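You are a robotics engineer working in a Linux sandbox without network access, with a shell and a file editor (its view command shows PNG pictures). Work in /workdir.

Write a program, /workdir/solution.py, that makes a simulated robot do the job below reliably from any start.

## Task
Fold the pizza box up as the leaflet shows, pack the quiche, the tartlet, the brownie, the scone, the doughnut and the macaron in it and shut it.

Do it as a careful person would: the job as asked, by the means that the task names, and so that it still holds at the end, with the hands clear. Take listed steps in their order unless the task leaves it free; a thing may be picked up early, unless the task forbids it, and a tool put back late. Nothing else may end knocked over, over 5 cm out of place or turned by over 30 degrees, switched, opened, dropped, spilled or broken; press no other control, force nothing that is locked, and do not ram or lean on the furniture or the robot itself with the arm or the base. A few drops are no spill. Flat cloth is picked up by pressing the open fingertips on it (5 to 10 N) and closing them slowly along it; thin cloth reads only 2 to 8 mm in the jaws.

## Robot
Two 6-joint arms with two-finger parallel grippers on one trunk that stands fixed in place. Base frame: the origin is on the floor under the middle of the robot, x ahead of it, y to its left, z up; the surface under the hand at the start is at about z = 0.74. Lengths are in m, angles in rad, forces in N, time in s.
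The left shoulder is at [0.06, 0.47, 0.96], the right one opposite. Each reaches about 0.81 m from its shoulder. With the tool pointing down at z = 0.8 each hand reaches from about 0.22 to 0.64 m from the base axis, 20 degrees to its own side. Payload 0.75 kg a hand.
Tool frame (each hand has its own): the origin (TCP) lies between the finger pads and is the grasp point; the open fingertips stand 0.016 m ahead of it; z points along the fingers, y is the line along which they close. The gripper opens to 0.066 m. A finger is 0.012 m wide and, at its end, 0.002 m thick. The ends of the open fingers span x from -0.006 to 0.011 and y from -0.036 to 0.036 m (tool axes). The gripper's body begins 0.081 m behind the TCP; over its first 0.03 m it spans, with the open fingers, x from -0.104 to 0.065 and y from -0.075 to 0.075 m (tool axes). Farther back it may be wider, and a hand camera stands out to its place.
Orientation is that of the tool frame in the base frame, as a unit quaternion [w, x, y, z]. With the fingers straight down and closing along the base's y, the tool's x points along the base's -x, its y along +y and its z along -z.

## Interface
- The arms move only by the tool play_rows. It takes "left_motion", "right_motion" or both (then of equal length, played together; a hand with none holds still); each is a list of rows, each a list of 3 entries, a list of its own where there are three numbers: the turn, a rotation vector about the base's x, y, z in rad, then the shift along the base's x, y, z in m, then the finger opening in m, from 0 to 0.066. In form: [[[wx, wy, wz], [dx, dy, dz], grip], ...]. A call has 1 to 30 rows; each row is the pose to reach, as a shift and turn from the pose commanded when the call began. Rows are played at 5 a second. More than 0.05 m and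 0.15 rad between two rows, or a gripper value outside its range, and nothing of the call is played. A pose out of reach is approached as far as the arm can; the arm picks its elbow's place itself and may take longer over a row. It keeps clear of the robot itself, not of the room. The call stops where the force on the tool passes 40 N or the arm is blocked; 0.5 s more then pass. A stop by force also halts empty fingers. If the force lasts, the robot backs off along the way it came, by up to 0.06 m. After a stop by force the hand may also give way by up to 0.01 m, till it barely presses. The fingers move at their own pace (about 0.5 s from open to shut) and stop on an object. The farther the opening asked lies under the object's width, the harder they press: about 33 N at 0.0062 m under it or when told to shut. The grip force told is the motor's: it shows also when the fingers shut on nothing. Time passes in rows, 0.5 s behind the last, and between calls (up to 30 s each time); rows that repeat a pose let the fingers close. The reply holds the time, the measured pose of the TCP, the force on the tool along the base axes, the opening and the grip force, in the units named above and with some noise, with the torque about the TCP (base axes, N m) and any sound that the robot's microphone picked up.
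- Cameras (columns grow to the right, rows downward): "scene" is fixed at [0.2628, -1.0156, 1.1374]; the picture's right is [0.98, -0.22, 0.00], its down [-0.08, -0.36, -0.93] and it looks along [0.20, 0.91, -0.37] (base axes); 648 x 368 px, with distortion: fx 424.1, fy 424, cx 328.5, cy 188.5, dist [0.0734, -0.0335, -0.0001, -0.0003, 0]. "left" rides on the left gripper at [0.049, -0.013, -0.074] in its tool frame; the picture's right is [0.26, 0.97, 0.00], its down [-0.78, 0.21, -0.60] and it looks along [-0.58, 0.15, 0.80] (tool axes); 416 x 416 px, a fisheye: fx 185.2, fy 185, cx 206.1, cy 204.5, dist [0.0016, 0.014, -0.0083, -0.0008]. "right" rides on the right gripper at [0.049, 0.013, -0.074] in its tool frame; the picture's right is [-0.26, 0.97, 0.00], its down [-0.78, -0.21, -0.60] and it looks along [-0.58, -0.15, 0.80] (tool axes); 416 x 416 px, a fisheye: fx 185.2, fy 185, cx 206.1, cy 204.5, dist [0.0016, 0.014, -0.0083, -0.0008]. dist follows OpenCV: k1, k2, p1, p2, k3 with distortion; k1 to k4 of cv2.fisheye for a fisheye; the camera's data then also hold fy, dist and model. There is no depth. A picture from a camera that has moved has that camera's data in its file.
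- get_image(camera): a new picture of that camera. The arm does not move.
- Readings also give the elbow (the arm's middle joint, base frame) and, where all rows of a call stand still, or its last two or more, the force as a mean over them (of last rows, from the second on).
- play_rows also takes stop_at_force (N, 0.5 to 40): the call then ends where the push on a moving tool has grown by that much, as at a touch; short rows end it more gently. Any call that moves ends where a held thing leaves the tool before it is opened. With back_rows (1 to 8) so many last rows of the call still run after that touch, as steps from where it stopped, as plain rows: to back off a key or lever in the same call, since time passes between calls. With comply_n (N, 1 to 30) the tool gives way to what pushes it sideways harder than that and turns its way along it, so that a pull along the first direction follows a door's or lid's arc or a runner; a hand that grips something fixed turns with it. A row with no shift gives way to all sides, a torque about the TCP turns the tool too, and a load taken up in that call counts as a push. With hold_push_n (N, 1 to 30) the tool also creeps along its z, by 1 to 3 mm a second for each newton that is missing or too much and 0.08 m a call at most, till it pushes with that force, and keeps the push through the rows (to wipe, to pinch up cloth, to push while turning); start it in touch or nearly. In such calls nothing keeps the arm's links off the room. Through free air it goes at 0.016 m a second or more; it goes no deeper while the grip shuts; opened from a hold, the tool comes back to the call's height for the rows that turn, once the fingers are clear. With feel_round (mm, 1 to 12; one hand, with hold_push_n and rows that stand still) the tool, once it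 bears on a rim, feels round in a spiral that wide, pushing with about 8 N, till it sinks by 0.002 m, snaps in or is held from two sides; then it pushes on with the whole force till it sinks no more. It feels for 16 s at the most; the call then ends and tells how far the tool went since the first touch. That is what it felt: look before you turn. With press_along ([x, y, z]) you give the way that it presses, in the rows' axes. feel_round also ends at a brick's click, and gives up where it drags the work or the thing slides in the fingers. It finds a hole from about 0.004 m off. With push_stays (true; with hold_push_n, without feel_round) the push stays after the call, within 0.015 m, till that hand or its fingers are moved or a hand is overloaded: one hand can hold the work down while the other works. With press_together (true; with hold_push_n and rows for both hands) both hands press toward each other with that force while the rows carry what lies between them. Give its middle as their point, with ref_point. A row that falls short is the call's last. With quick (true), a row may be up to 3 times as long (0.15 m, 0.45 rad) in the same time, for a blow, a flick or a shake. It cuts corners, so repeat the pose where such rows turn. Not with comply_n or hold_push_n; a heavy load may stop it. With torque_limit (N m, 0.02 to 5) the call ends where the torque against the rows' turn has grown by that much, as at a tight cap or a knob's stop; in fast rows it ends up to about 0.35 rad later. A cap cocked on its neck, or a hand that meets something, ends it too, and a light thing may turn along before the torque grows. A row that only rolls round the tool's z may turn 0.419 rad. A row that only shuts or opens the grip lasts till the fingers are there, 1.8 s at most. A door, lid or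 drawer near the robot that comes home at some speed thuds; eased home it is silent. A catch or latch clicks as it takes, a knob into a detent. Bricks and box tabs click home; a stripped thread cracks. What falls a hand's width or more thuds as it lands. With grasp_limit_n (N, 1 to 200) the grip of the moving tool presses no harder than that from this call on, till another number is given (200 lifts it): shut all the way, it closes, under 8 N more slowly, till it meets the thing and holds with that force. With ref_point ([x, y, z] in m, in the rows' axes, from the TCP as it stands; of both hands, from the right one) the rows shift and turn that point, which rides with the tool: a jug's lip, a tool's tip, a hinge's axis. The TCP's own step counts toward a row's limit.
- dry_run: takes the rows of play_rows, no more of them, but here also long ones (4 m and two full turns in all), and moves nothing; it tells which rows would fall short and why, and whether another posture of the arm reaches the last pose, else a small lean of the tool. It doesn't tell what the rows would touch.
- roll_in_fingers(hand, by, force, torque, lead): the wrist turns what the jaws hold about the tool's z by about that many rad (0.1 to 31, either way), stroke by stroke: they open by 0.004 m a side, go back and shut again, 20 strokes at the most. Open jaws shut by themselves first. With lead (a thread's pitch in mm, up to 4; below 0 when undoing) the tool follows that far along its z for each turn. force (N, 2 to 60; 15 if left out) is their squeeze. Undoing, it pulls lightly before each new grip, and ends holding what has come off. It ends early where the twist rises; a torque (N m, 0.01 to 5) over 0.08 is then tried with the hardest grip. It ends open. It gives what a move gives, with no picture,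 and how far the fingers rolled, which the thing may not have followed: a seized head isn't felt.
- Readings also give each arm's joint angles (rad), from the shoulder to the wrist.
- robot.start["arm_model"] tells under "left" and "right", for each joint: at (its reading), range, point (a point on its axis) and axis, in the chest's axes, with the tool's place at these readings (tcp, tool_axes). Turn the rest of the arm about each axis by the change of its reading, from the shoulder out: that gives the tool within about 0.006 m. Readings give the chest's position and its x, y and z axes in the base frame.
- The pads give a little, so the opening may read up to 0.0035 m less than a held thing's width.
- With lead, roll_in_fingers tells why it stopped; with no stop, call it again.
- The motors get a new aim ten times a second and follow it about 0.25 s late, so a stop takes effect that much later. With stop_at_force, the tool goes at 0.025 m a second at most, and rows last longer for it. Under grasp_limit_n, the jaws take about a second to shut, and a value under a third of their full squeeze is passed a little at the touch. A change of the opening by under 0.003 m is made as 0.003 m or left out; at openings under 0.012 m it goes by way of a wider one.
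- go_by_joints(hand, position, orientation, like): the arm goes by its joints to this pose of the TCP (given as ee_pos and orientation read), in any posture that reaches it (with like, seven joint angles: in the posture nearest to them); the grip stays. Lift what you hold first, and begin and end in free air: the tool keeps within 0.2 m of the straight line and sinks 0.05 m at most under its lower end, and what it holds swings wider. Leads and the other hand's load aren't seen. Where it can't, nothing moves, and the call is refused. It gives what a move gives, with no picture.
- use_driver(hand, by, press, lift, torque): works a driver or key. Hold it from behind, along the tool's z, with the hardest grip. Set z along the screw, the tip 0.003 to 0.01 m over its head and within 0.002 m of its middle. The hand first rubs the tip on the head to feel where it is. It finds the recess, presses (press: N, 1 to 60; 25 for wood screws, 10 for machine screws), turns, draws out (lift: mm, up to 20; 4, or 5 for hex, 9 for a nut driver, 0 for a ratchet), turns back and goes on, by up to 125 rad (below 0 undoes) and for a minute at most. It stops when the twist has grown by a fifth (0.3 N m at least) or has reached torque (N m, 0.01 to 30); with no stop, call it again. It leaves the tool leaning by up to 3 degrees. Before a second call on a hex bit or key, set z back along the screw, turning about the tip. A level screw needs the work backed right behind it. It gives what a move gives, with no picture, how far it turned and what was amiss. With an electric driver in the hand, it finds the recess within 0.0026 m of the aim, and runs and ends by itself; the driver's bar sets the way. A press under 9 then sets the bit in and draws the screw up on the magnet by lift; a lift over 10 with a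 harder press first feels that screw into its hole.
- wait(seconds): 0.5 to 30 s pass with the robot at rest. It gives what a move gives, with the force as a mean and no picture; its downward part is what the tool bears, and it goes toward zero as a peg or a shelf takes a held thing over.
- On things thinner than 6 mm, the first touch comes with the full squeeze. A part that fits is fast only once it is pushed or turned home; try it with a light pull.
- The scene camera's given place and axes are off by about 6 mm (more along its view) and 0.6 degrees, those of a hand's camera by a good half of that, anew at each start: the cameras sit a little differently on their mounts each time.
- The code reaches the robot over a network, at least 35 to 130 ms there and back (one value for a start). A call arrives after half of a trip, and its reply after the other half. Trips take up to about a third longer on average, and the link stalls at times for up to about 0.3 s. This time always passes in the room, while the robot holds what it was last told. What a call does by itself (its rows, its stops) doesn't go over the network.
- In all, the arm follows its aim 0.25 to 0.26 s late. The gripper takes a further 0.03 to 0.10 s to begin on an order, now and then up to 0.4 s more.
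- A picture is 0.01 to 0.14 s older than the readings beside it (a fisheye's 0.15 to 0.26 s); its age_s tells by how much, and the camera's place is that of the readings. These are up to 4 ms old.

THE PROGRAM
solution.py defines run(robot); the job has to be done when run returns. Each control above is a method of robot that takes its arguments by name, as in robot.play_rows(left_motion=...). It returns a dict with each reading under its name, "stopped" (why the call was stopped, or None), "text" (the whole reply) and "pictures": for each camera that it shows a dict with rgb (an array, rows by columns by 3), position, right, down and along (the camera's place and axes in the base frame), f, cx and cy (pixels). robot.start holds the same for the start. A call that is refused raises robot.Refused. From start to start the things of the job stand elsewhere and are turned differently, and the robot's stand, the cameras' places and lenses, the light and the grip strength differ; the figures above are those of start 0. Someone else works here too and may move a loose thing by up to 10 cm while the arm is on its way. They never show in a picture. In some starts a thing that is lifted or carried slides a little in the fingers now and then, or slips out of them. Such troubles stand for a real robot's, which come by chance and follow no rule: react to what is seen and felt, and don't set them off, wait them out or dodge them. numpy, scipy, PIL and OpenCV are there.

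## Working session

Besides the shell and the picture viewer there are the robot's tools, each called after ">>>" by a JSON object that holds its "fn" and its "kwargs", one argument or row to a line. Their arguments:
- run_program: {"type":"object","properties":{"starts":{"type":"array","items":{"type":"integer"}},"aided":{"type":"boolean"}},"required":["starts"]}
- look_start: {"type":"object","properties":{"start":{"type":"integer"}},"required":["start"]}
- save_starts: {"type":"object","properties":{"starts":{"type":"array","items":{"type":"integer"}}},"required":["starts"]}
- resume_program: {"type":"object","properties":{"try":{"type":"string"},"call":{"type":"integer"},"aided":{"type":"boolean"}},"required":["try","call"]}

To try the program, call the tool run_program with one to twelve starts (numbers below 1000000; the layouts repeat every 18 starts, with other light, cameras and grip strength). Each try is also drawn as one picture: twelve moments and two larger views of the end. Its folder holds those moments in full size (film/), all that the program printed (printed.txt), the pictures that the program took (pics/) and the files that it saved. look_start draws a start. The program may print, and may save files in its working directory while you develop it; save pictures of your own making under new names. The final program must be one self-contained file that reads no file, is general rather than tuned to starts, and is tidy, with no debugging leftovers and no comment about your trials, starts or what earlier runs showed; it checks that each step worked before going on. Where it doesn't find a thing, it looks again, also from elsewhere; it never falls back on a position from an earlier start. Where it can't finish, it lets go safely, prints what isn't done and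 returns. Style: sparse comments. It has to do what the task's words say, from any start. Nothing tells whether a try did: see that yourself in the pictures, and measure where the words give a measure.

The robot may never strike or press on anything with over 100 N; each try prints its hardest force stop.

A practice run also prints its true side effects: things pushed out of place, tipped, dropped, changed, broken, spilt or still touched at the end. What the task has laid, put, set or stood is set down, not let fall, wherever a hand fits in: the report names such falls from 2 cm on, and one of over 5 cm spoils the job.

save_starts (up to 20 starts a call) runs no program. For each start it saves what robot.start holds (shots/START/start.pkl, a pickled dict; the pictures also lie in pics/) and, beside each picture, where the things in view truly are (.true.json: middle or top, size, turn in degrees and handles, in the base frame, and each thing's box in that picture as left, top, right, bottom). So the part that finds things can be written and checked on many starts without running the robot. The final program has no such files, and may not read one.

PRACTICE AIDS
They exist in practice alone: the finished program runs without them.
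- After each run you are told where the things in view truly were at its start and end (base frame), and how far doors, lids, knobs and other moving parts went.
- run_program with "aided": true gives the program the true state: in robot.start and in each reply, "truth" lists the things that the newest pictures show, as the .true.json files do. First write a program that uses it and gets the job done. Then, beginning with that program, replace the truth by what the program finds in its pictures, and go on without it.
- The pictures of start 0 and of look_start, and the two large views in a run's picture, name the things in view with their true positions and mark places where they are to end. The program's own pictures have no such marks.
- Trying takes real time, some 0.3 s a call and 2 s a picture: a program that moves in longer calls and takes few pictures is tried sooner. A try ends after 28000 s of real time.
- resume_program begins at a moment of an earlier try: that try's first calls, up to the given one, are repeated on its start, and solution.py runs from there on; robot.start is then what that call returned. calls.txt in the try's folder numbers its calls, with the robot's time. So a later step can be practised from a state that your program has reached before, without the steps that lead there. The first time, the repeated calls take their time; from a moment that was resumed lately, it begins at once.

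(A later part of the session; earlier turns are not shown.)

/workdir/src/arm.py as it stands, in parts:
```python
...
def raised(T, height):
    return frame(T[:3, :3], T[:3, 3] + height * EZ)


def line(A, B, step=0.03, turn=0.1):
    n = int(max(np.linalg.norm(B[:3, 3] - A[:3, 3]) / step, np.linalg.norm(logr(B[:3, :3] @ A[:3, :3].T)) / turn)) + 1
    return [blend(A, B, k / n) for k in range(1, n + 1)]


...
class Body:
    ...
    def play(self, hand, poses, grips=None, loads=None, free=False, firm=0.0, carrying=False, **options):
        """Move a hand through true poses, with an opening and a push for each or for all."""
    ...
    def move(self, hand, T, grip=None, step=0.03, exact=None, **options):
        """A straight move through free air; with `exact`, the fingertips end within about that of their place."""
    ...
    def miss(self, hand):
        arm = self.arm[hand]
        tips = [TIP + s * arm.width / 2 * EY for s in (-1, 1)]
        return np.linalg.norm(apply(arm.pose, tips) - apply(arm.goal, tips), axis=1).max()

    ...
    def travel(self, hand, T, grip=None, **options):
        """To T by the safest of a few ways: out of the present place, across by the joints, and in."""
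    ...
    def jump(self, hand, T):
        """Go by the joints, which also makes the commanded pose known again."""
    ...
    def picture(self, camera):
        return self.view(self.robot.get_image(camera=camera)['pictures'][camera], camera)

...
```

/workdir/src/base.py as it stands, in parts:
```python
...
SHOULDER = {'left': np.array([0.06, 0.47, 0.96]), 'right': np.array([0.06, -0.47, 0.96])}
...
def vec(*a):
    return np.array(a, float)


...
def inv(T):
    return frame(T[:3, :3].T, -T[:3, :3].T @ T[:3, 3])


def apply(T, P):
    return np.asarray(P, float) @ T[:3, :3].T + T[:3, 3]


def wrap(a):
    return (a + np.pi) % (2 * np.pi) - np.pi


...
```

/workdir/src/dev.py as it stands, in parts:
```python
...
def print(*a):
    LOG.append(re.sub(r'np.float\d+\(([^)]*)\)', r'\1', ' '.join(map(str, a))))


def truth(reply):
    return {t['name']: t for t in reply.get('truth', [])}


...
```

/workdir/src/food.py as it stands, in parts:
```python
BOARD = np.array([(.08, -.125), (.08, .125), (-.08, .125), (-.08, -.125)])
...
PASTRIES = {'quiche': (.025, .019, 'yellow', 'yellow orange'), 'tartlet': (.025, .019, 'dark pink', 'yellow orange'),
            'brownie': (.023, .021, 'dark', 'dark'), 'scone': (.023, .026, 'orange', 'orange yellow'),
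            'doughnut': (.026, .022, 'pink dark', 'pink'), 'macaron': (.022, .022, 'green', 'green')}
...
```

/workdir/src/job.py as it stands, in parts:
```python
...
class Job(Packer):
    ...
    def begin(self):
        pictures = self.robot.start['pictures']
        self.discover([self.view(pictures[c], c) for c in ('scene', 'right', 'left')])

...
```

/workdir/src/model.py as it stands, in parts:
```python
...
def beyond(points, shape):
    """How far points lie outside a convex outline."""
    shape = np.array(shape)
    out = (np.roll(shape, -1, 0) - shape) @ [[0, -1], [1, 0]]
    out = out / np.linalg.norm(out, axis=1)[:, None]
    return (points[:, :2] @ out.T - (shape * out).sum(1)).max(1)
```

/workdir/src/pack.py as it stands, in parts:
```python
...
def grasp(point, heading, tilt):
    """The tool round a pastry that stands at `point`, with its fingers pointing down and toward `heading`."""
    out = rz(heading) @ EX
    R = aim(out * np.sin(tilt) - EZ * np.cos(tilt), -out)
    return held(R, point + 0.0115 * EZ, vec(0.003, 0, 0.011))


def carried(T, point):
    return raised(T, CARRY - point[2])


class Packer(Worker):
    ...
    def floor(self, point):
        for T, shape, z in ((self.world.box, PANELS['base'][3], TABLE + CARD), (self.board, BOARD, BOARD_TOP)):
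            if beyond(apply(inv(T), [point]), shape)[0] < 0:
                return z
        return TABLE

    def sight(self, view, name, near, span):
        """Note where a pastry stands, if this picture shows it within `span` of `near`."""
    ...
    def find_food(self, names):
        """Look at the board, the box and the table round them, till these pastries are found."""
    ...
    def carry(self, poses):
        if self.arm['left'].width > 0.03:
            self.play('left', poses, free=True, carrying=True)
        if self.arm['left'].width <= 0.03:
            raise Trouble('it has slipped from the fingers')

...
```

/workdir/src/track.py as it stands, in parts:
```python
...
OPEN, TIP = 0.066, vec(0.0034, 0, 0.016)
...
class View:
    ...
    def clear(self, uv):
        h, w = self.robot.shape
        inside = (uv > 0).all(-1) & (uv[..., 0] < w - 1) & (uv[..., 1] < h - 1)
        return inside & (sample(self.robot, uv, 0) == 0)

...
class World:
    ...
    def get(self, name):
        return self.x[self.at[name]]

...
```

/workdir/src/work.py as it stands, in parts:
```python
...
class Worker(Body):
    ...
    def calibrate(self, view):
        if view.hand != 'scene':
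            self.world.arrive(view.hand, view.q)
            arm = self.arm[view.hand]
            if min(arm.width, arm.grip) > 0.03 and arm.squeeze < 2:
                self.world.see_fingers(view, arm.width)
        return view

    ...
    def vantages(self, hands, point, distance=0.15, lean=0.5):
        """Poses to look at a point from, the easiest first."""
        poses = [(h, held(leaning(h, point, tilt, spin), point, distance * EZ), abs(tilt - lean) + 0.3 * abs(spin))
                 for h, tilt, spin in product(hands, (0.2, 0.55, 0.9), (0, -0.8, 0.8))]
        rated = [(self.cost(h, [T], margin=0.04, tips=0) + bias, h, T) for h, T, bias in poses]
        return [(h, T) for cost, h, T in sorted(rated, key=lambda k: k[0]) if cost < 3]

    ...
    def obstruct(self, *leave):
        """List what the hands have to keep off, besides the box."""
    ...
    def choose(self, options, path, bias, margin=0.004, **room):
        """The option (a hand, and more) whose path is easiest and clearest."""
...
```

View /workdir/v/a.png

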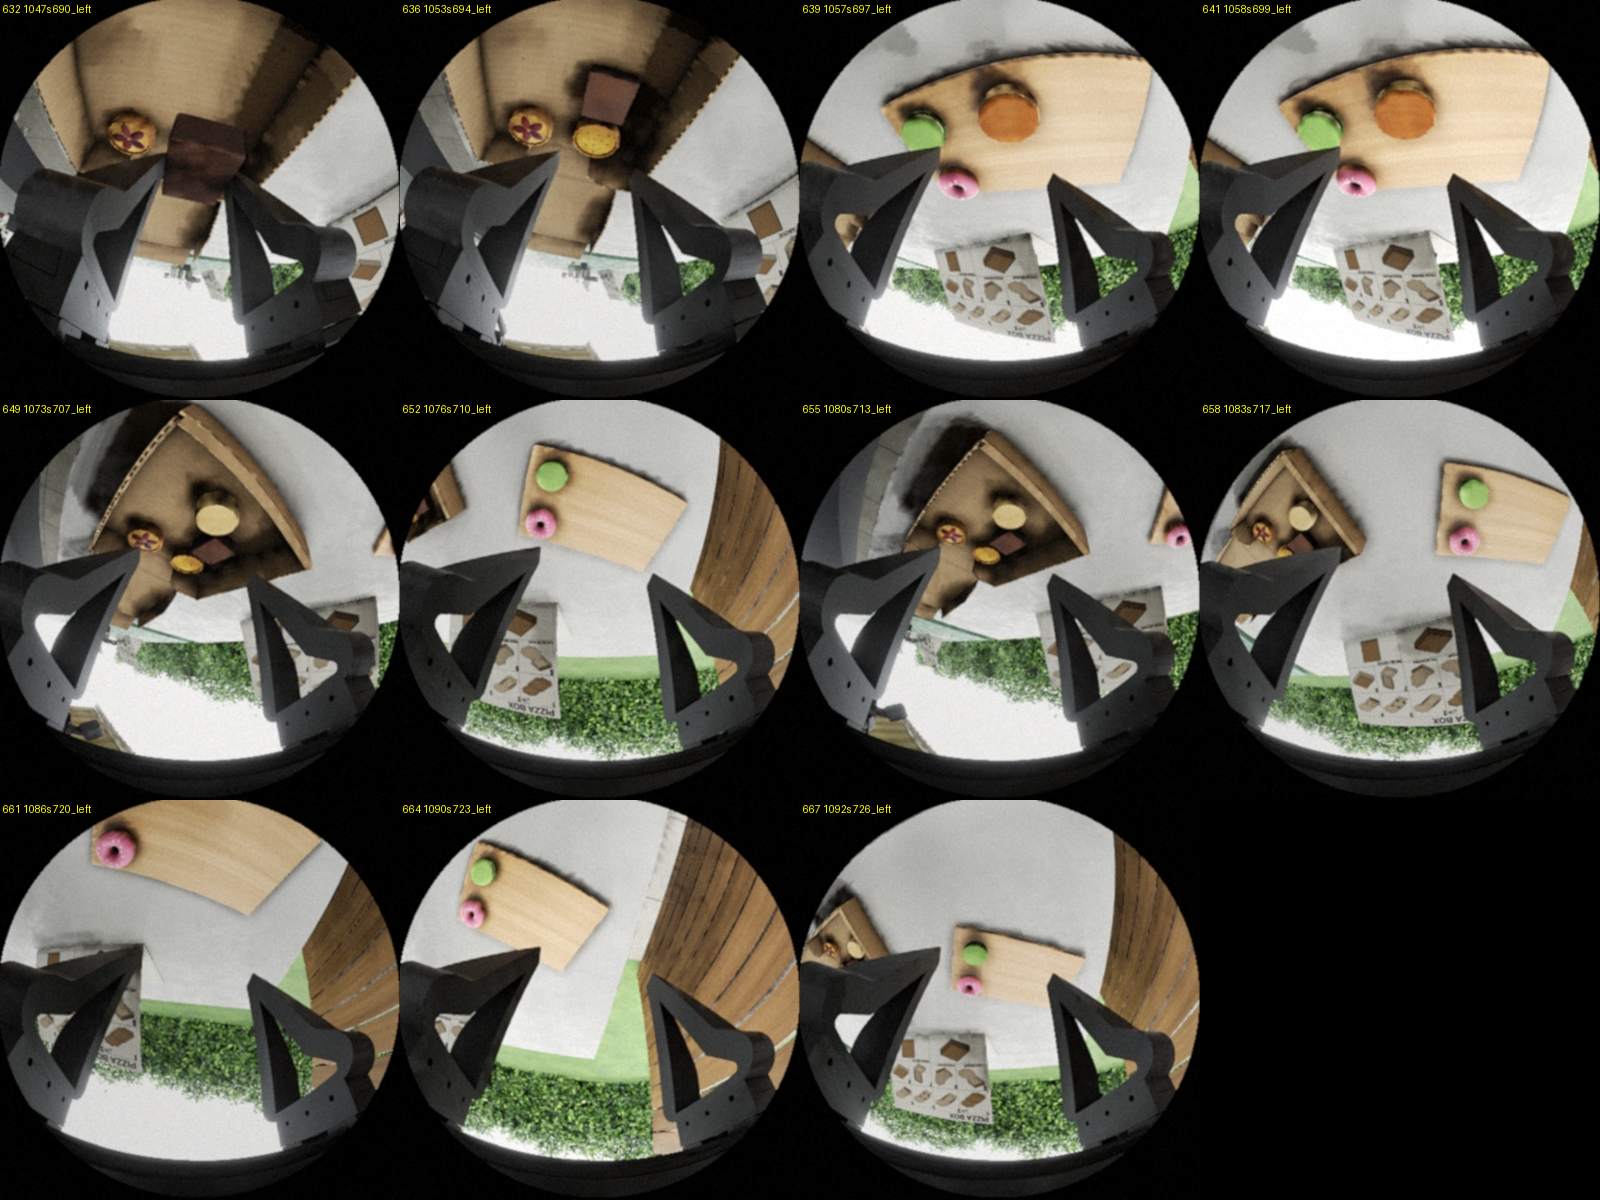

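```bash
cd /workdir && cat > src/x13.py <<'E'


def pose_of(B, name):
    t = truth(B.robot.log[-1][2]).get(name)
    return (np.round(np.array(t['centre']) * 1e3), t['tilt'], t.get('foot_top_z')) if t else None


def snap(B, name, label):
    B.picture('left')
    a = B.arm['left']
    print(f'  {label} w{a.width*1e3:.0f} g{a.squeeze:.0f} miss {B.miss("left")*1e3:.0f}', pose_of(B, name))


def flip(self, name, spots):
    arm, radius = self.arm['left'], PASTRIES[name][0]
    wide = min(OPEN, 2 * radius + 0.008)

    def taking(hand, heading, tilt):
        point, turn = self.food[name]
        T = grasp(point, heading + wrap(4 * (turn - heading)) / 4 * (name == 'brownie'), tilt)
        return [carried(T, point), raised(T, 0.025), T]

    def at(hand, spot, heading, tilt, up=0.0):
        return raised(grasp(vec(*spot, self.floor(vec(*spot, 0))), heading, tilt), up)

    self.obstruct(name)
    where = self.choose(product(['left'], spots, np.arange(-np.pi, np.pi, np.pi / 6)),
                        lambda *k: [at(*k, t, up) for t, up in ((0.8, 0), (0, 0.02), (-0.78, 0.02), (-0.78, 0))], lambda *k: 0, tips=1)
    out = np.arctan2(*(self.food[name][0] - SHOULDER['left'])[1::-1])
    how = self.choose(product(['left'], out + np.arange(-1.2, 1.21, 0.3), np.arange(0, 0.76, 0.075)), taking,
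                      lambda hand, heading, tilt: 0.3 * abs(heading - out), tips=0)
    self.travel('left', taking(*how)[0], OPEN)
    for within in (0.025, 0.006):
        self.sight(self.calibrate(self.picture('left')), name, self.food[name][0], 0.0)
        above, _, T = taking(*how)
        self.move('left', above)
    self.move('left', T, step=0.015, exact=0.002)
    self.play('left', [T] * 9, 0.0, grasp_limit_n=3.5)
    snap(self, name, 'gripped')
    self.carry(line(T, above, 0.012))
    self.jump('left', at(*where, how[2], 0.065))
    self.move('left', at(*where, how[2], 0.001), step=0.012, exact=0.002)
    tilt, rise = how[2], radius - 0.0115
    for low, high in ((0, rise), (rise, 0)):
        self.play('left', [arm.goal] * 3, arm.width + 0.007)
        snap(self, name, 'loose')
        self.play('left', [at(*where, t, low + 0.001) for t in np.linspace(tilt, 0.8, 16)], free=True)
        self.move('left', at(*where, 0.8, low), exact=0.002)
        self.play('left', [arm.goal] * 7, 0.0, grasp_limit_n=3.5)
        snap(self, name, 'regrip')
        tilt = -0.78
        self.play('left', [at(*where, 0.8, 0.022)] * 2 + [at(*where, t, 0.022) for t in np.linspace(0.8, tilt, 16)], free=True)
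        snap(self, name, 'turned')
        self.move('left', at(*where, tilt, high + 0.001), step=0.006, exact=0.002)
        snap(self, name, 'down')
    self.play('left', [arm.goal] * 4 + line(arm.goal, at(*where, tilt, 0.08), 0.015), min(OPEN, arm.width + 0.009), free=True)
    snap(self, name, 'END')
    self.food[name] = vec(*where[1], self.floor(vec(*where[1], 0))), 0.0
    self.travel('left', self.vantages(['left'], self.food[name][0], 0.21, 0.2)[0][1], OPEN)
    self.calibrate(self.picture('left'))


def job(robot):
    B = begin(robot, Job)
    B.begin()
    B.find_food(list(PASTRIES))
    for name in PASTRIES:
        print('==', name)
        spots = [p for p in product(np.arange(0.3, 0.6, 0.04), np.arange(0.06, 0.5, 0.05))
                 if abs(beyond(apply(inv(B.board), [vec(*p, 0)]), BOARD)[0]) > 0.035]
        try:
            flip(B, name, spots)
        except Trouble as e:
            print('trouble', e)
            B.clear('left')
E
./mk.py x13; sed -n 1,200p src/base.py | grep -n "def aim" -A8
```

```text
170:def aim(along, camera_side):
171-    """Tool axes from the way the fingers point and the side that the camera is on."""
172-    z = unit(along)
173-    x = unit(camera_side - z * np.dot(camera_side, z))
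174-    return np.array([x, np.cross(z, x), z]).T
```

```bash
cd /workdir && ls && wc -l src/*.py | tail -40 && cat src/x13.py
```

```text
__pycache__
an1.py
an10.py
an11.py
an12.py
an2.py
an3.py
an4.py
an5.py
an6.py
an7.py
an8.py
an9.py
chk.py
chk2.py
core.py
deck.pkl
dv.py
ed.py
fin.py
fit0.pkl
fit0.py
fit1.pkl
fit1.py
geo.py
kin.py
lay.py
lg.sh
lib.py
map1.py
mk.py
ops
ov.py
p1.py
pics
rec.py
rep.py
replay.py
runs
score.py
shots
sm.sh
sol_110.py
sol_125.py
sol_130.py
solution.py
src
st.sh
start0
t1.py
t10.py
t11.py
t12.py
t13.py
t14.py
t15.py
t16.py
t17.py
t18.py
t19.py
t2.py
t20.py
t21.py
t22.py
t23.py
t24.py
t25.py
t26.py
t27.py
t28.py
t29.py
t3.py
t30.py
t31.py
t32.py
t33.py
t34.py
t35.py
t36.py
t37.py
t38.py
t39.py
t4.py
t40.py
t41.py
t42.py
t43.py
t44.py
t45.py
t46.py
t47.py
t48.py
t49.py
t5.py
t50.py
t51.py
t52.py
t53.py
t54.py
t6.py
t7.py
t8.py
t9.py
v
wl.sh
    62 src/food_v6.py
   437 src/job.py
   332 src/job_v1.py
   341 src/job_v2.py
   369 src/job_v3.py
   402 src/job_v4.py
   404 src/job_v5.py
   416 src/job_v6.py
   425 src/job_v7.py
     7 src/m2.py
    21 src/m3.py
     6 src/m4.py
     5 src/main.py
   109 src/model.py
   109 src/model_v6.py
   142 src/pack.py
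   138 src/pack_v6.py
     5 src/run.py
   482 src/track.py
   273 src/track_v1.py
   395 src/track_v2.py
   459 src/track_v6.py
   464 src/track_v7.py
   286 src/work.py
   290 src/work_v5.py
   290 src/work_v6.py
   291 src/work_v7.py
     5 src/x1.py
     7 src/x10.py
     9 src/x11.py
     6 src/x12.py
    75 src/x13.py
     8 src/x2.py
    17 src/x4.py
    15 src/x5.py
    14 src/x6.py
    25 src/x7.py
    57 src/x8.py
    10 src/x9.py
 12056 total


def pose_of(B, name):
    t = truth(B.robot.log[-1][2]).get(name)
    return (np.round(np.array(t['centre']) * 1e3), t['tilt'], t.get('foot_top_z')) if t else None


def snap(B, name, label):
    B.picture('left')
    a = B.arm['left']
    print(f'  {label} w{a.width*1e3:.0f} g{a.squeeze:.0f} miss {B.miss("left")*1e3:.0f}', pose_of(B, name))


def flip(self, name, spots):
    arm, radius = self.arm['left'], PASTRIES[name][0]
    wide = min(OPEN, 2 * radius + 0.008)

    def taking(hand, heading, tilt):
        point, turn = self.food[name]
        T = grasp(point, heading + wrap(4 * (turn - heading)) / 4 * (name == 'brownie'), tilt)
        return [carried(T, point), raised(T, 0.025), T]

    def at(hand, spot, heading, tilt, up=0.0):
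        return raised(grasp(vec(*spot, self.floor(vec(*spot, 0))), heading, tilt), up)

    self.obstruct(name)
    where = self.choose(product(['left'], spots, np.arange(-np.pi, np.pi, np.pi / 6)),
                        lambda *k: [at(*k, t, up) for t, up in ((0.8, 0), (0, 0.02), (-0.78, 0.02), (-0.78, 0))], lambda *k: 0, tips=1)
    out = np.arctan2(*(self.food[name][0] - SHOULDER['left'])[1::-1])
    how = self.choose(product(['left'], out + np.arange(-1.2, 1.21, 0.3), np.arange(0, 0.76, 0.075)), taking,
                      lambda hand, heading, tilt: 0.3 * abs(heading - out), tips=0)
    self.travel('left', taking(*how)[0], OPEN)
    for within in (0.025, 0.006):
        self.sight(self.calibrate(self.picture('left')), name, self.food[name][0], 0.0)
        above, _, T = taking(*how)
        self.move('left', above)
    self.move('left', T, step=0.015, exact=0.002)
    self.play('left', [T] * 9, 0.0, grasp_limit_n=3.5)
    snap(self, name, 'gripped')
    self.carry(line(T, above, 0.012))
    self.jump('left', at(*where, how[2], 0.065))
    self.move('left', at(*where, how[2], 0.001), step=0.012, exact=0.002)
    tilt, rise = how[2], radius - 0.0115
    for low, high in ((0, rise), (rise, 0)):
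        self.play('left', [arm.goal] * 3, arm.width + 0.007)
        snap(self, name, 'loose')
        self.play('left', [at(*where, t, low + 0.001) for t in np.linspace(tilt, 0.8, 16)], free=True)
        self.move('left', at(*where, 0.8, low), exact=0.002)
        self.play('left', [arm.goal] * 7, 0.0, grasp_limit_n=3.5)
        snap(self, name, 'regrip')
        tilt = -0.78
        self.play('left', [at(*where, 0.8, 0.022)] * 2 + [at(*where, t, 0.022) for t in np.linspace(0.8, tilt, 16)], free=True)
        snap(self, name, 'turned')
        self.move('left', at(*where, tilt, high + 0.001), step=0.006, exact=0.002)
        snap(self, name, 'down')
    self.play('left', [arm.goal] * 4 + line(arm.goal, at(*where, tilt, 0.08), 0.015), min(OPEN, arm.width + 0.009), free=True)
    snap(self, name, 'END')
    self.food[name] = vec(*where[1], self.floor(vec(*where[1], 0))), 0.0
    self.travel('left', self.vantages(['left'], self.food[name][0], 0.21, 0.2)[0][1], OPEN)
    self.calibrate(self.picture('left'))


def job(robot):
    B = begin(robot, Job)
    B.begin()
    B.find_food(list(PASTRIES))
    for name in PASTRIES:
        print('==', name)
        spots = [p for p in product(np.arange(0.3, 0.6, 0.04), np.arange(0.06, 0.5, 0.05))
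                 if abs(beyond(apply(inv(B.board), [vec(*p, 0)]), BOARD)[0]) > 0.035]
        try:
            flip(B, name, spots)
        except Trouble as e:
            print('trouble', e)
            B.clear('left')
```

```bash
cd /workdir && cat src/pack.py src/food.py
```

```text
PACKING = 0.357, 0.372, -0.055, 0.12
PLACES = {name: vec(u, v) for name, (v, u) in zip(PASTRIES, product((-0.058, -0.005, 0.049), (0.036, -0.036)))}
CARRY = TABLE + 0.073


def grasp(point, heading, tilt):
    """The tool round a pastry that stands at `point`, with its fingers pointing down and toward `heading`."""
    out = rz(heading) @ EX
    R = aim(out * np.sin(tilt) - EZ * np.cos(tilt), -out)
    return held(R, point + 0.0115 * EZ, vec(0.003, 0, 0.011))


def carried(T, point):
    return raised(T, CARRY - point[2])


class Packer(Worker):
    """Finding the pastries and setting them in the box with the left hand."""

    def floor(self, point):
        for T, shape, z in ((self.world.box, PANELS['base'][3], TABLE + CARD), (self.board, BOARD, BOARD_TOP)):
            if beyond(apply(inv(T), [point]), shape)[0] < 0:
                return z
        return TABLE

    def sight(self, view, name, near, span):
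        """Note where a pastry stands, if this picture shows it within `span` of `near`."""
        self.food.pop(name, None)
        for span in (span, 0.0):
            score, near, turn = find_pastry(view, self.world.camera(view), name, vec(*near[:2], self.floor(near)), span,
                                            [point for point, _ in self.food.values()])
        spotted(self, name, (score, near, turn))  #dev
        if score > 0.7:
            self.food[name] = near, turn
        return name in self.food

    def find_food(self, names):
        """Look at the board, the box and the table round them, till these pastries are found."""
        board, box = self.board[:3, 3], self.world.box[:3, 3]
        points = [board, box, (board + box) / 2] + [board + 0.13 * rz(a) @ EX for a in (0, 1.57, 3.14)]
        self.park('right')
        for point in points:
            for _, T in self.vantages(['left'], point, 0.21, 0.2)[:1]:
                self.travel('left', T, OPEN)
                view = self.calibrate(self.picture('left'))
                if point is board:
                    self.board = find_board(self.world, [view])
                if point is box:
                    self.study(view)
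                names = [name for name in names if not self.sight(view, name, point, 0.12)]
                self.obstruct()
            if not names:
                return
        raise Trouble('not found: ' + ', '.join(names))

    def in_box(self, name):
        return apply(inv(self.world.box), self.food[name][0])[:2]

    def packed(self, name):
        if name not in self.food:
            self.find_food([n for n in PASTRIES if n not in self.food])
        self.obstruct()
        spot = self.in_box(name)
        if name != self.unsettled and np.linalg.norm(spot - self.place_for(name)) < 0.015 and np.abs(spot).max() < 0.07:
            self.placed[name] = vec(*spot, CARD / 2)
        return name in self.placed

    def place_for(self, name):
        """The pastry's place in the box, or the nearest that is free."""
        places = np.array(list(product(np.linspace(-0.036, 0.036, 13), np.linspace(-0.062, 0.052, 39))))
        costs = np.linalg.norm(places - PLACES[name], axis=1)
        for other in set(self.food) - {name}:
            apart = np.linalg.norm((places - self.in_box(other)) * (0.85, 1), axis=1)
            costs += 20 * (PASTRIES[name][0] + PASTRIES[other][0] + 0.003 - apart).clip(0)
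        return places[costs.argmin()]

    def pack(self, name):
        arm, wide = self.arm['left'], 2 * PASTRIES[name][0] + 0.009

        def place():
            return apply(self.world.box, (*self.place_for(name), CARD / 2))

        def setting(hand, spin, tilt):
            T = grasp(place(), self.world.get('box')[2] - np.pi / 2 + spin, tilt)
            return [carried(T, place()), raised(T, 0.025), raised(T, 0.001)]

        def taking(hand, heading, tilt):
            point, turn = self.food[name]
            T = grasp(point, heading + wrap(4 * (turn - heading)) / 4 * (name == 'brownie'), tilt)
            return [carried(T, point), raised(T, 0.025), T]

        self.put(*PACKING)
        self.park('right')
        self.obstruct(name)
        tilts = np.arange(0, 0.76, 0.075)
        to = self.choose(product(['left'], (0, 0.15, 0.3), tilts), setting,
                         lambda hand, spin, tilt: spin + 0.3 * tilt, width=wide, tips=0)
        out = np.arctan2(*(self.food[name][0] - SHOULDER['left'])[1::-1])
        how = self.choose(product(['left'], out + np.arange(-1.2, 1.21, 0.3), tilts), taking,
                          lambda hand, heading, tilt: 0.3 * abs(heading - out) + 8 * (tilt - to[2])**2, tips=0)
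        self.travel('left', taking(*how)[0], OPEN)
        for within in (0.025, 0.006):
            point = self.food[name][0]
            seen = self.sight(self.calibrate(self.picture('left')), name, point, 0.0)
            if not seen or np.linalg.norm(self.food[name][0] - point) > within:
                raise Trouble('it has moved')
            above, _, T = taking(*how)
            self.move('left', above)
        del self.food[name]
        self.move('left', T, step=0.015, exact=0.002)
        self.play('left', [T] * 9, 0.0, grasp_limit_n=3.5)
        tell(self, 'gripped', 'left')  #dev
        try:
            self.unsettled = name
            self.carry(line(T, above, 0.012) + line(above, setting(*to)[0], 0.025))
            self.look('left')
            self.set_down(*setting(*to)[::2])
            self.unsettled = None
        except Trouble:
            for _ in range(3):
                with suppress(Trouble):
                    if arm.grip == 0:
                        self.set_down(above, T)
            raise
        view = self.picture('left')
        self.study(view)
        self.sight(view, name, place(), 0.03)

    def carry(self, poses):
        if self.arm['left'].width > 0.03:
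            self.play('left', poses, free=True, carrying=True)
        if self.arm['left'].width <= 0.03:
            raise Trouble('it has slipped from the fingers')

    def set_down(self, above, T):
        arm = self.arm['left']
        self.carry(through([arm.goal, raised(arm.goal, above[2, 3] - arm.goal[2, 3]), above], 0.02))
        self.carry(line(above, T, 0.012) + [T])
        tell(self, 'set', 'left')  #dev
        self.play('left', [T] * 4 + line(T, raised(above, 0.02), 0.015), min(OPEN, arm.width + 0.009), free=True)


BOARD = np.array([(.08, -.125), (.08, .125), (-.08, .125), (-.08, -.125)])
BOARD_TOP = TABLE + 0.01
# Colours as (log red/green, log green/blue).
COLOURS = {'grey': (0, 0), 'wood': (.19, .28), 'yellow': (.25, .76), 'orange': (.45, .62), 'dark': (.39, .18),
           'pink': (.42, -.17), 'green': (-.22, .55)}
# Radius, height, the colours of the middle and those of the rim.
PASTRIES = {'quiche': (.025, .019, 'yellow', 'yellow orange'), 'tartlet': (.025, .019, 'dark pink', 'yellow orange'),
            'brownie': (.023, .021, 'dark', 'dark'), 'scone': (.023, .026, 'orange', 'orange yellow'),
            'doughnut': (.026, .022, 'pink dark', 'pink'), 'macaron': (.022, .022, 'green', 'green')}


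def find_board(world, views):
    """The board's pose, from the wood that is not the box."""
    clues = []
    for view in views:
        C, box = world.camera(view), np.zeros(GROUND.shape[:2], np.uint8)
        for shape in world.shadows(C[:3, 3], BOARD_TOP, world.get('box')[2]):
            cv2.fillConvexPoly(box, np.round((shape - GROUND[0, 0]) / CELL).astype(np.int32), 1)
        free = cv2.dilate(box, np.ones((5, 5))) == 0
        clues.append((brownness(view, C, BOARD_TOP) * free, lambda turn: [BOARD @ rz(turn)[:2, :2].T]))
    x, y, turn = match(clues, np.arange(0, np.pi, 0.04), (0.5, 0.25), 0.28)
    return frame(rz(turn), (x, y, BOARD_TOP))


def find_pastry(view, C, name, near, span, taken=()):
    """How sure, where and how turned a pastry is seen that stands within `span` of `near`, away from the places `taken`."""
    radius, height, middle, rim = PASTRIES[name]
    cell = 0.0015
    steps = np.arange(-span - 0.04, span + 0.04, cell)
    grid = np.stack(np.meshgrid(steps, steps), -1) + near[:2]
    rgb, seen = lay(view, C, view.rgb, grid, near[2] + 0.88 * height)
    hue = -np.diff(np.log(rgb + 6), axis=2)
    nearest = np.argmin([np.linalg.norm((hue - c) * (1.4, 1), axis=2) for c in COLOURS.values()], 0)
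    for point in taken:
        nearest[np.linalg.norm(grid - point[:2], axis=2) < 0.027] = 0
    x, y = np.meshgrid(*[np.arange(-27, 28) * cell] * 2)
    foot = (C[:2, 3] - near[:2]) * height / max(0.03, C[2, 3] - near[2])

    def share(names, kernel):
        where = np.isin(nearest, [list(COLOURS).index(n) for n in names.split()]) & seen
        met, shown = [cv2.filter2D(k.astype(np.float32), -1, kernel / kernel.sum(), borderType=cv2.BORDER_CONSTANT)
                      for k in (where, seen)]
        return met.clip(0) / shown.clip(0.7)

    def size(turn, down=0.0):
        a, b = np.tensordot(rz(-turn)[:2, :2], [x - down * foot[0], y - down * foot[1]], 1)
        return np.maximum(np.abs(a) / 0.023, np.abs(b) / 0.02) if name == 'brownie' else np.hypot(a, b) / radius

    def around(turn, low, high):
        return (np.min([size(turn, k) for k in (0, 0.3, 0.6, 0.9)], 0) > low) & (size(turn) < high)

    r, whole = np.hypot(x, y) / radius, middle + ' ' + rim
    score = np.sqrt((1.5 * share(middle, r < 0.55)).clip(0, 1) * share(rim, (r > 0.6) & (r < 0.95)))
    score -= 0.7 * share(whole, around(0, 1.25, 1.6))
    k = np.unravel_index(score.argmax(), score.shape)
    best = (-np.inf,)
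    for turn in np.arange(0, np.pi, 0.06) if name == 'brownie' else [0.0]:
        fits = cv2.GaussianBlur(share(whole, size(turn) < 1) - 0.5 * share(whole, around(turn, 1, 1.3)), (0, 0), 1.2)
        fits[np.linalg.norm(grid - grid[k], axis=2) > 0.012] = -1
        best = max(best, (fits.max(), *grid.reshape(-1, 2)[fits.argmax()], turn))
    return score[k], vec(*best[1:3], near[2]), best[3]
```

>>> {"fn": "run_program", "kwargs": {
  "starts": [7],
  "aided": true
}}

```text
start 7: the program ran to its end; ended at 199 s after 130 calls; force stops 5, the hardest at 46 N; side effects: bake brownie on the floor; bake scone on the floor; bake doughnut on the floor; bake brownie broken; macaron was let fall 2 cm into its place; picture: runs/131_start7/film.png
truly, at the start (base frame, m): pizza box middle [0.384, -0.092, 0.741], turned -148.0 degrees; quiche middle [0.606, 0.345, 0.759], turned 154.0 degrees; pizza box inside top [0.385, -0.094, 0.743], turned -148.0 degrees; tartlet middle [0.532, 0.381, 0.759], turned 154.0 degrees; brownie middle [0.569, 0.272, 0.76], turned 154.0 degrees; scone middle [0.496, 0.308, 0.763], turned 154.0 degrees; doughnut middle [0.533, 0.198, 0.761], turned 154.0 degrees; macaron middle [0.459, 0.234, 0.761], turned 154.0 degrees; pastry board middle [0.533, 0.29, 0.745], turned 154.0 degrees; pizza box front wall middle [0.318, 0.016, 0.741], turned to -0.0 degrees (shut 90.0, open 0.0); pizza box right front ear middle [0.214, -0.047, 0.741], turned to -0.0 degrees (shut 90.0, open 0.0); pizza box wall top middle [0.303, 0.04, 0.741], turned to -0.0 degrees (shut 90.0, open 0.0); pizza box inner wall middle [0.288, 0.064, 0.741], turned to 0.0 degrees (shut 90.0, open 0.0); pizza box right side middle [0.28, -0.156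, 0.741], turned to 0.0 degrees (shut 90.0, open 0.0); pizza box left front ear middle [0.421, 0.08, 0.741], turned to -0.0 degrees (shut 90.0, open 0.0); pizza box left side middle [0.488, -0.029, 0.741], turned to 0.0 degrees (shut 90.0, open 0.0)
truly, at the end (base frame, m): pizza box middle [0.384, -0.092, 0.741], turned -148.0 degrees; quiche middle [0.515, 0.463, 0.749], turned 110.0 degrees; pizza box inside top [0.385, -0.094, 0.743], turned -148.0 degrees; tartlet middle [0.513, 0.447, 0.768], turned -91.0 degrees; macaron middle [0.468, 0.453, 0.751], turned -94.0 degrees; pastry board middle [0.533, 0.29, 0.745], turned 154.0 degrees; pizza box right back ear middle [0.346, -0.263, 0.741], turned to 0.0 degrees (shut 90.0, open 0.0); pizza box right lid wing middle [0.42, -0.365, 0.741], turned to 0.0 degrees (shut 90.0, open 0.0); pizza box right side middle [0.28, -0.156, 0.741], turned to 0.0 degrees (shut 90.0, open 0.0); pizza box back wall middle [0.45, -0.2, 0.741], turned to -0.0 degrees (shut 90.0, open 0.0); pizza box lid middle [0.514, -0.304, 0.741], turned to 0.0 degrees (shut 90.0, open 0.0); pizza box lid flap middle [0.575, -0.403, 0.741], turned to 0.0 degrees (shut 90.0, open 0.0); pizza box right front ear middle [0.214, -0.047, 0.741], turned to -0.0 degrees (shut 90.0, open 0.0); pizza box left back ear middle [0.554, -0.136, 0.741], turned to 0.0 degrees (shut 90.0, open 0.0); pizza box left lid wing middle [0.611, -0.248, 0.741], turned to 0.0 degrees (shut 90.0, open 0.0); pizza box left front ear middle [0.421, 0.08, 0.741], turned to -0.0 degrees (shut 90.0, open 0.0)
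truly, parts that move: pizza box front wall turns from 90 (shut) to 0 (open) degrees: -0 at the start, -0 to -0 on the way, -0 at the end; pizza box right front ear turns from 90 (shut) to 0 (open) degrees: -0 at the start, -0 to -0 on the way, -0 at the end; pizza box wall top turns from 90 (shut) to 0 (open) degrees: -0 at the start, -0 to -0 on the way, -0 at the end; pizza box inner wall turns from 90 (shut) to 0 (open) degrees: 0 at the start, 0 to 0 on the way, 0 at the end; pizza box right side turns from 90 (shut) to 0 (open) degrees: 0 at the start, 0 to 0 on the way, 0 at the end; pizza box left front ear turns from 90 (shut) to 0 (open) degrees: -0 at the start, -0 to -0 on the way, -0 at the end; pizza box left side turns from 90 (shut) to 0 (open) degrees: 0 at the start, 0 to 0 on the way, 0 at the end; pizza box right back ear turns from 90 (shut) to 0 (open) degrees: 0 at the start, 0 to 0 on the way, 0 at the end
130 calls, cpu 23
== macaron
  gripped w43 g4 miss 2 (array([459., 235., 761.]), 0, [0.75, 0.772])
  stop left in row 7 (left hand): the force on the tool passed i
trouble stopped in row 7 (left hand): the force on the tool passed its limit at 42 N (the readings are from after the stop); the commanded pose is now the measured one
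```

```bash
cd /workdir && cat runs/131_start7/log.txt | cut -c1-220 | head -120; ls runs/131_start7 runs/131_start7/pics | head -80
```

```text
0 look s 0.86/353 e(0,5,-1): box(384,-92,741,32,t0)
0 look r 0.96/270 e(-5,6,-1):
0 look l 0.90/71 e(-5,5,-1):
5 see quiche 0.99 (597,352,750) e(-9,7) z759 tilt0
5 see tartlet 0.94 (524,388,750) e(-8,7) z759 tilt0
5 see brownie 0.96 (561,280,750) e(-8,8) z760 tilt0 turn e4
5 see scone 1.00 (491,315,750) e(-5,7) z763 tilt0
5 see doughnut 1.00 (527,207,750) e(-6,9) z761 tilt0
5 see macaron 1.00 (455,241,750) e(-4,7) z761 tilt0
== quiche
  chose left [0.46 0.46] 1.57 cost 0.01 strain 0.01
  chose left -0.22 0.22 cost 0.00 strain 0.00
8 see quiche 0.99 (600,346,750) e(-6,1) z759 tilt0
10 see quiche 0.99 (604,350,750) e(-2,5) z759 tilt0
  gripped w49 g2 miss 3 (array([606., 347., 759.]), 0, [0.75, 0.769])
  loose w56 g0 miss 2 (array([463., 461., 749.]), 0, [0.74, 0.759])
  regrip w48 g5 miss 1 (array([463., 461., 750.]), 0, [0.741, 0.76])
  turned w48 g5 miss 3 (array([463., 458., 769.]), 91, [0.739, 0.799])
  down w48 g5 miss 2 (array([464., 459., 765.]), 91, [0.735, 0.794])
  loose w55 g0 miss 1 (array([464., 458., 765.]), 90, [0.735, 0.794])
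  regrip w48 g4 miss 2 (array([460., 459., 765.]), 90, [0.735, 0.794])
  turned w48 g5 miss 2 (array([462., 464., 773.]), 179, [0.763, 0.782])
  down w48 g4 miss 1 (array([466., 460., 752.]), 180, [0.742, 0.762])
  END w57 g0 miss 4 (array([466., 460., 749.]), 180, [0.74, 0.759])
== tartlet
  chose left [0.46 0.46] 1.57 cost 0.01 strain 0.01
  chose left -0.18 0.0 cost 0.00 strain 0.00
48 see tartlet 0.90 (529,386,750) e(-3,5) z759 tilt0
50 see tartlet 0.93 (530,386,750) e(-2,5) z759 tilt0
  gripped w49 g2 miss 3 (array([532., 382., 760.]), 0, [0.75, 0.769])
  loose w55 g0 miss 14 (array([472., 459., 768.]), 1, [0.758, 0.778])
  stop left in row 1 (left hand): the force on the tool passed i
trouble stopped in row 1 (left hand): the force on the tool passed its limit at 40 N (the readings are from after the stop); the commanded pose is now the measured one
== brownie
  chose left [0.46 0.46] 1.57 cost 0.01 strain 0.01
  chose left -0.36 0.15 cost 0.00 strain 0.00
72 see brownie 0.96 (568,272,750) e(-1,0) z760 tilt0 turn e1
74 see brownie 0.97 (571,276,750) e(2,4) z760 tilt0 turn e1
  gripped w37 g8 miss 2 (array([570., 273., 760.]), 0, [0.75, 0.771])
  stop left in row 7 (left hand): the force on the tool passed i
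trouble stopped in row 7 (left hand): the force on the tool passed its limit at 46 N (the readings are from after the stop); the commanded pose is now the measured one
== scone
  chose left [0.46 0.46] 1.57 cost 0.01 strain 0.01
  chose left -0.35 0.0 cost 0.00 strain 0.00
86 see scone 0.99 (495,313,750) e(-1,5) z763 tilt0
88 see scone 1.00 (494,314,750) e(-2,6) z763 tilt0
  gripped w39 g3 miss 2 (array([499., 314., 763.]), 0, [0.75, 0.776])
  stop left in row 7 (left hand): the force on the tool passed i
trouble stopped in row 7 (left hand): the force on the tool passed its limit at 43 N (the readings are from after the stop); the commanded pose is now the measured one
== doughnut
  chose left [0.46 0.46] 1.57 cost 0.01 strain 0.01
  chose left -0.51 0.15 cost 0.00 strain 0.00
102 see doughnut 1.00 (528,203,750) e(-5,5) z761 tilt0
104 see doughnut 1.00 (527,203,750) e(-6,5) z761 tilt0
  gripped w45 g2 miss 1 (array([532., 196., 761.]), 0, [0.75, 0.772])
  stop left in row 7 (left hand): the force on the tool passed i
trouble stopped in row 7 (left hand): the force on the tool passed its limit at 42 N (the readings are from after the stop); the commanded pose is now the measured one
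== macaron
  chose left [0.46 0.46] 1.57 cost 0.01 strain 0.01
  chose left -0.53 0.0 cost 0.00 strain 0.00
118 see macaron 1.00 (459,239,750) e(-1,5) z761 tilt0
120 see macaron 1.00 (460,239,750) e(-0,5) z761 tilt0
  gripped w43 g4 miss 2 (array([459., 235., 761.]), 0, [0.75, 0.772])
  stop left in row 7 (left hand): the force on the tool passed i
trouble stopped in row 7 (left hand): the force on the tool passed its limit at 42 N (the readings are from after the stop); the commanded pose is now the measured one
runs/131_start7:
calls.txt
film
film.png
log.pkl
log.txt
pics
printed.txt
solution.py
states.pkl

runs/131_start7/pics:
000_left.json
000_left.png
000_right.json
000_right.png
000_scene.json
000_scene.png
006_left.json
006_left.png
010_left.json
010_left.png
012_left.json
012_left.png
017_left.json
017_left.png
024_left.json
024_left.png
030_left.json
030_left.png
033_left.json
033_left.png
035_left.json
035_left.png
037_left.json
037_left.png
043_left.json
043_left.png
046_left.json
046_left.png
048_left.json
048_left.png
050_left.json
050_left.png
054_left.json
054_left.png
058_left.json
058_left.png
060_left.json
060_left.png
067_left.json
067_left.png
076_left.json
076_left.png
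088_left.json
088_left.png
090_left.json
090_left.png
095_left.json
095_left.png
105_left.json
105_left.png
107_left.json
107_left.png
114_left.json
114_left.png
124_left.json
124_left.png
126_left.json
126_left.png
133_left.json
133_left.png
142_left.json
142_left.png
144_left.json
144_left.png
150_left.json
150_left.png
```

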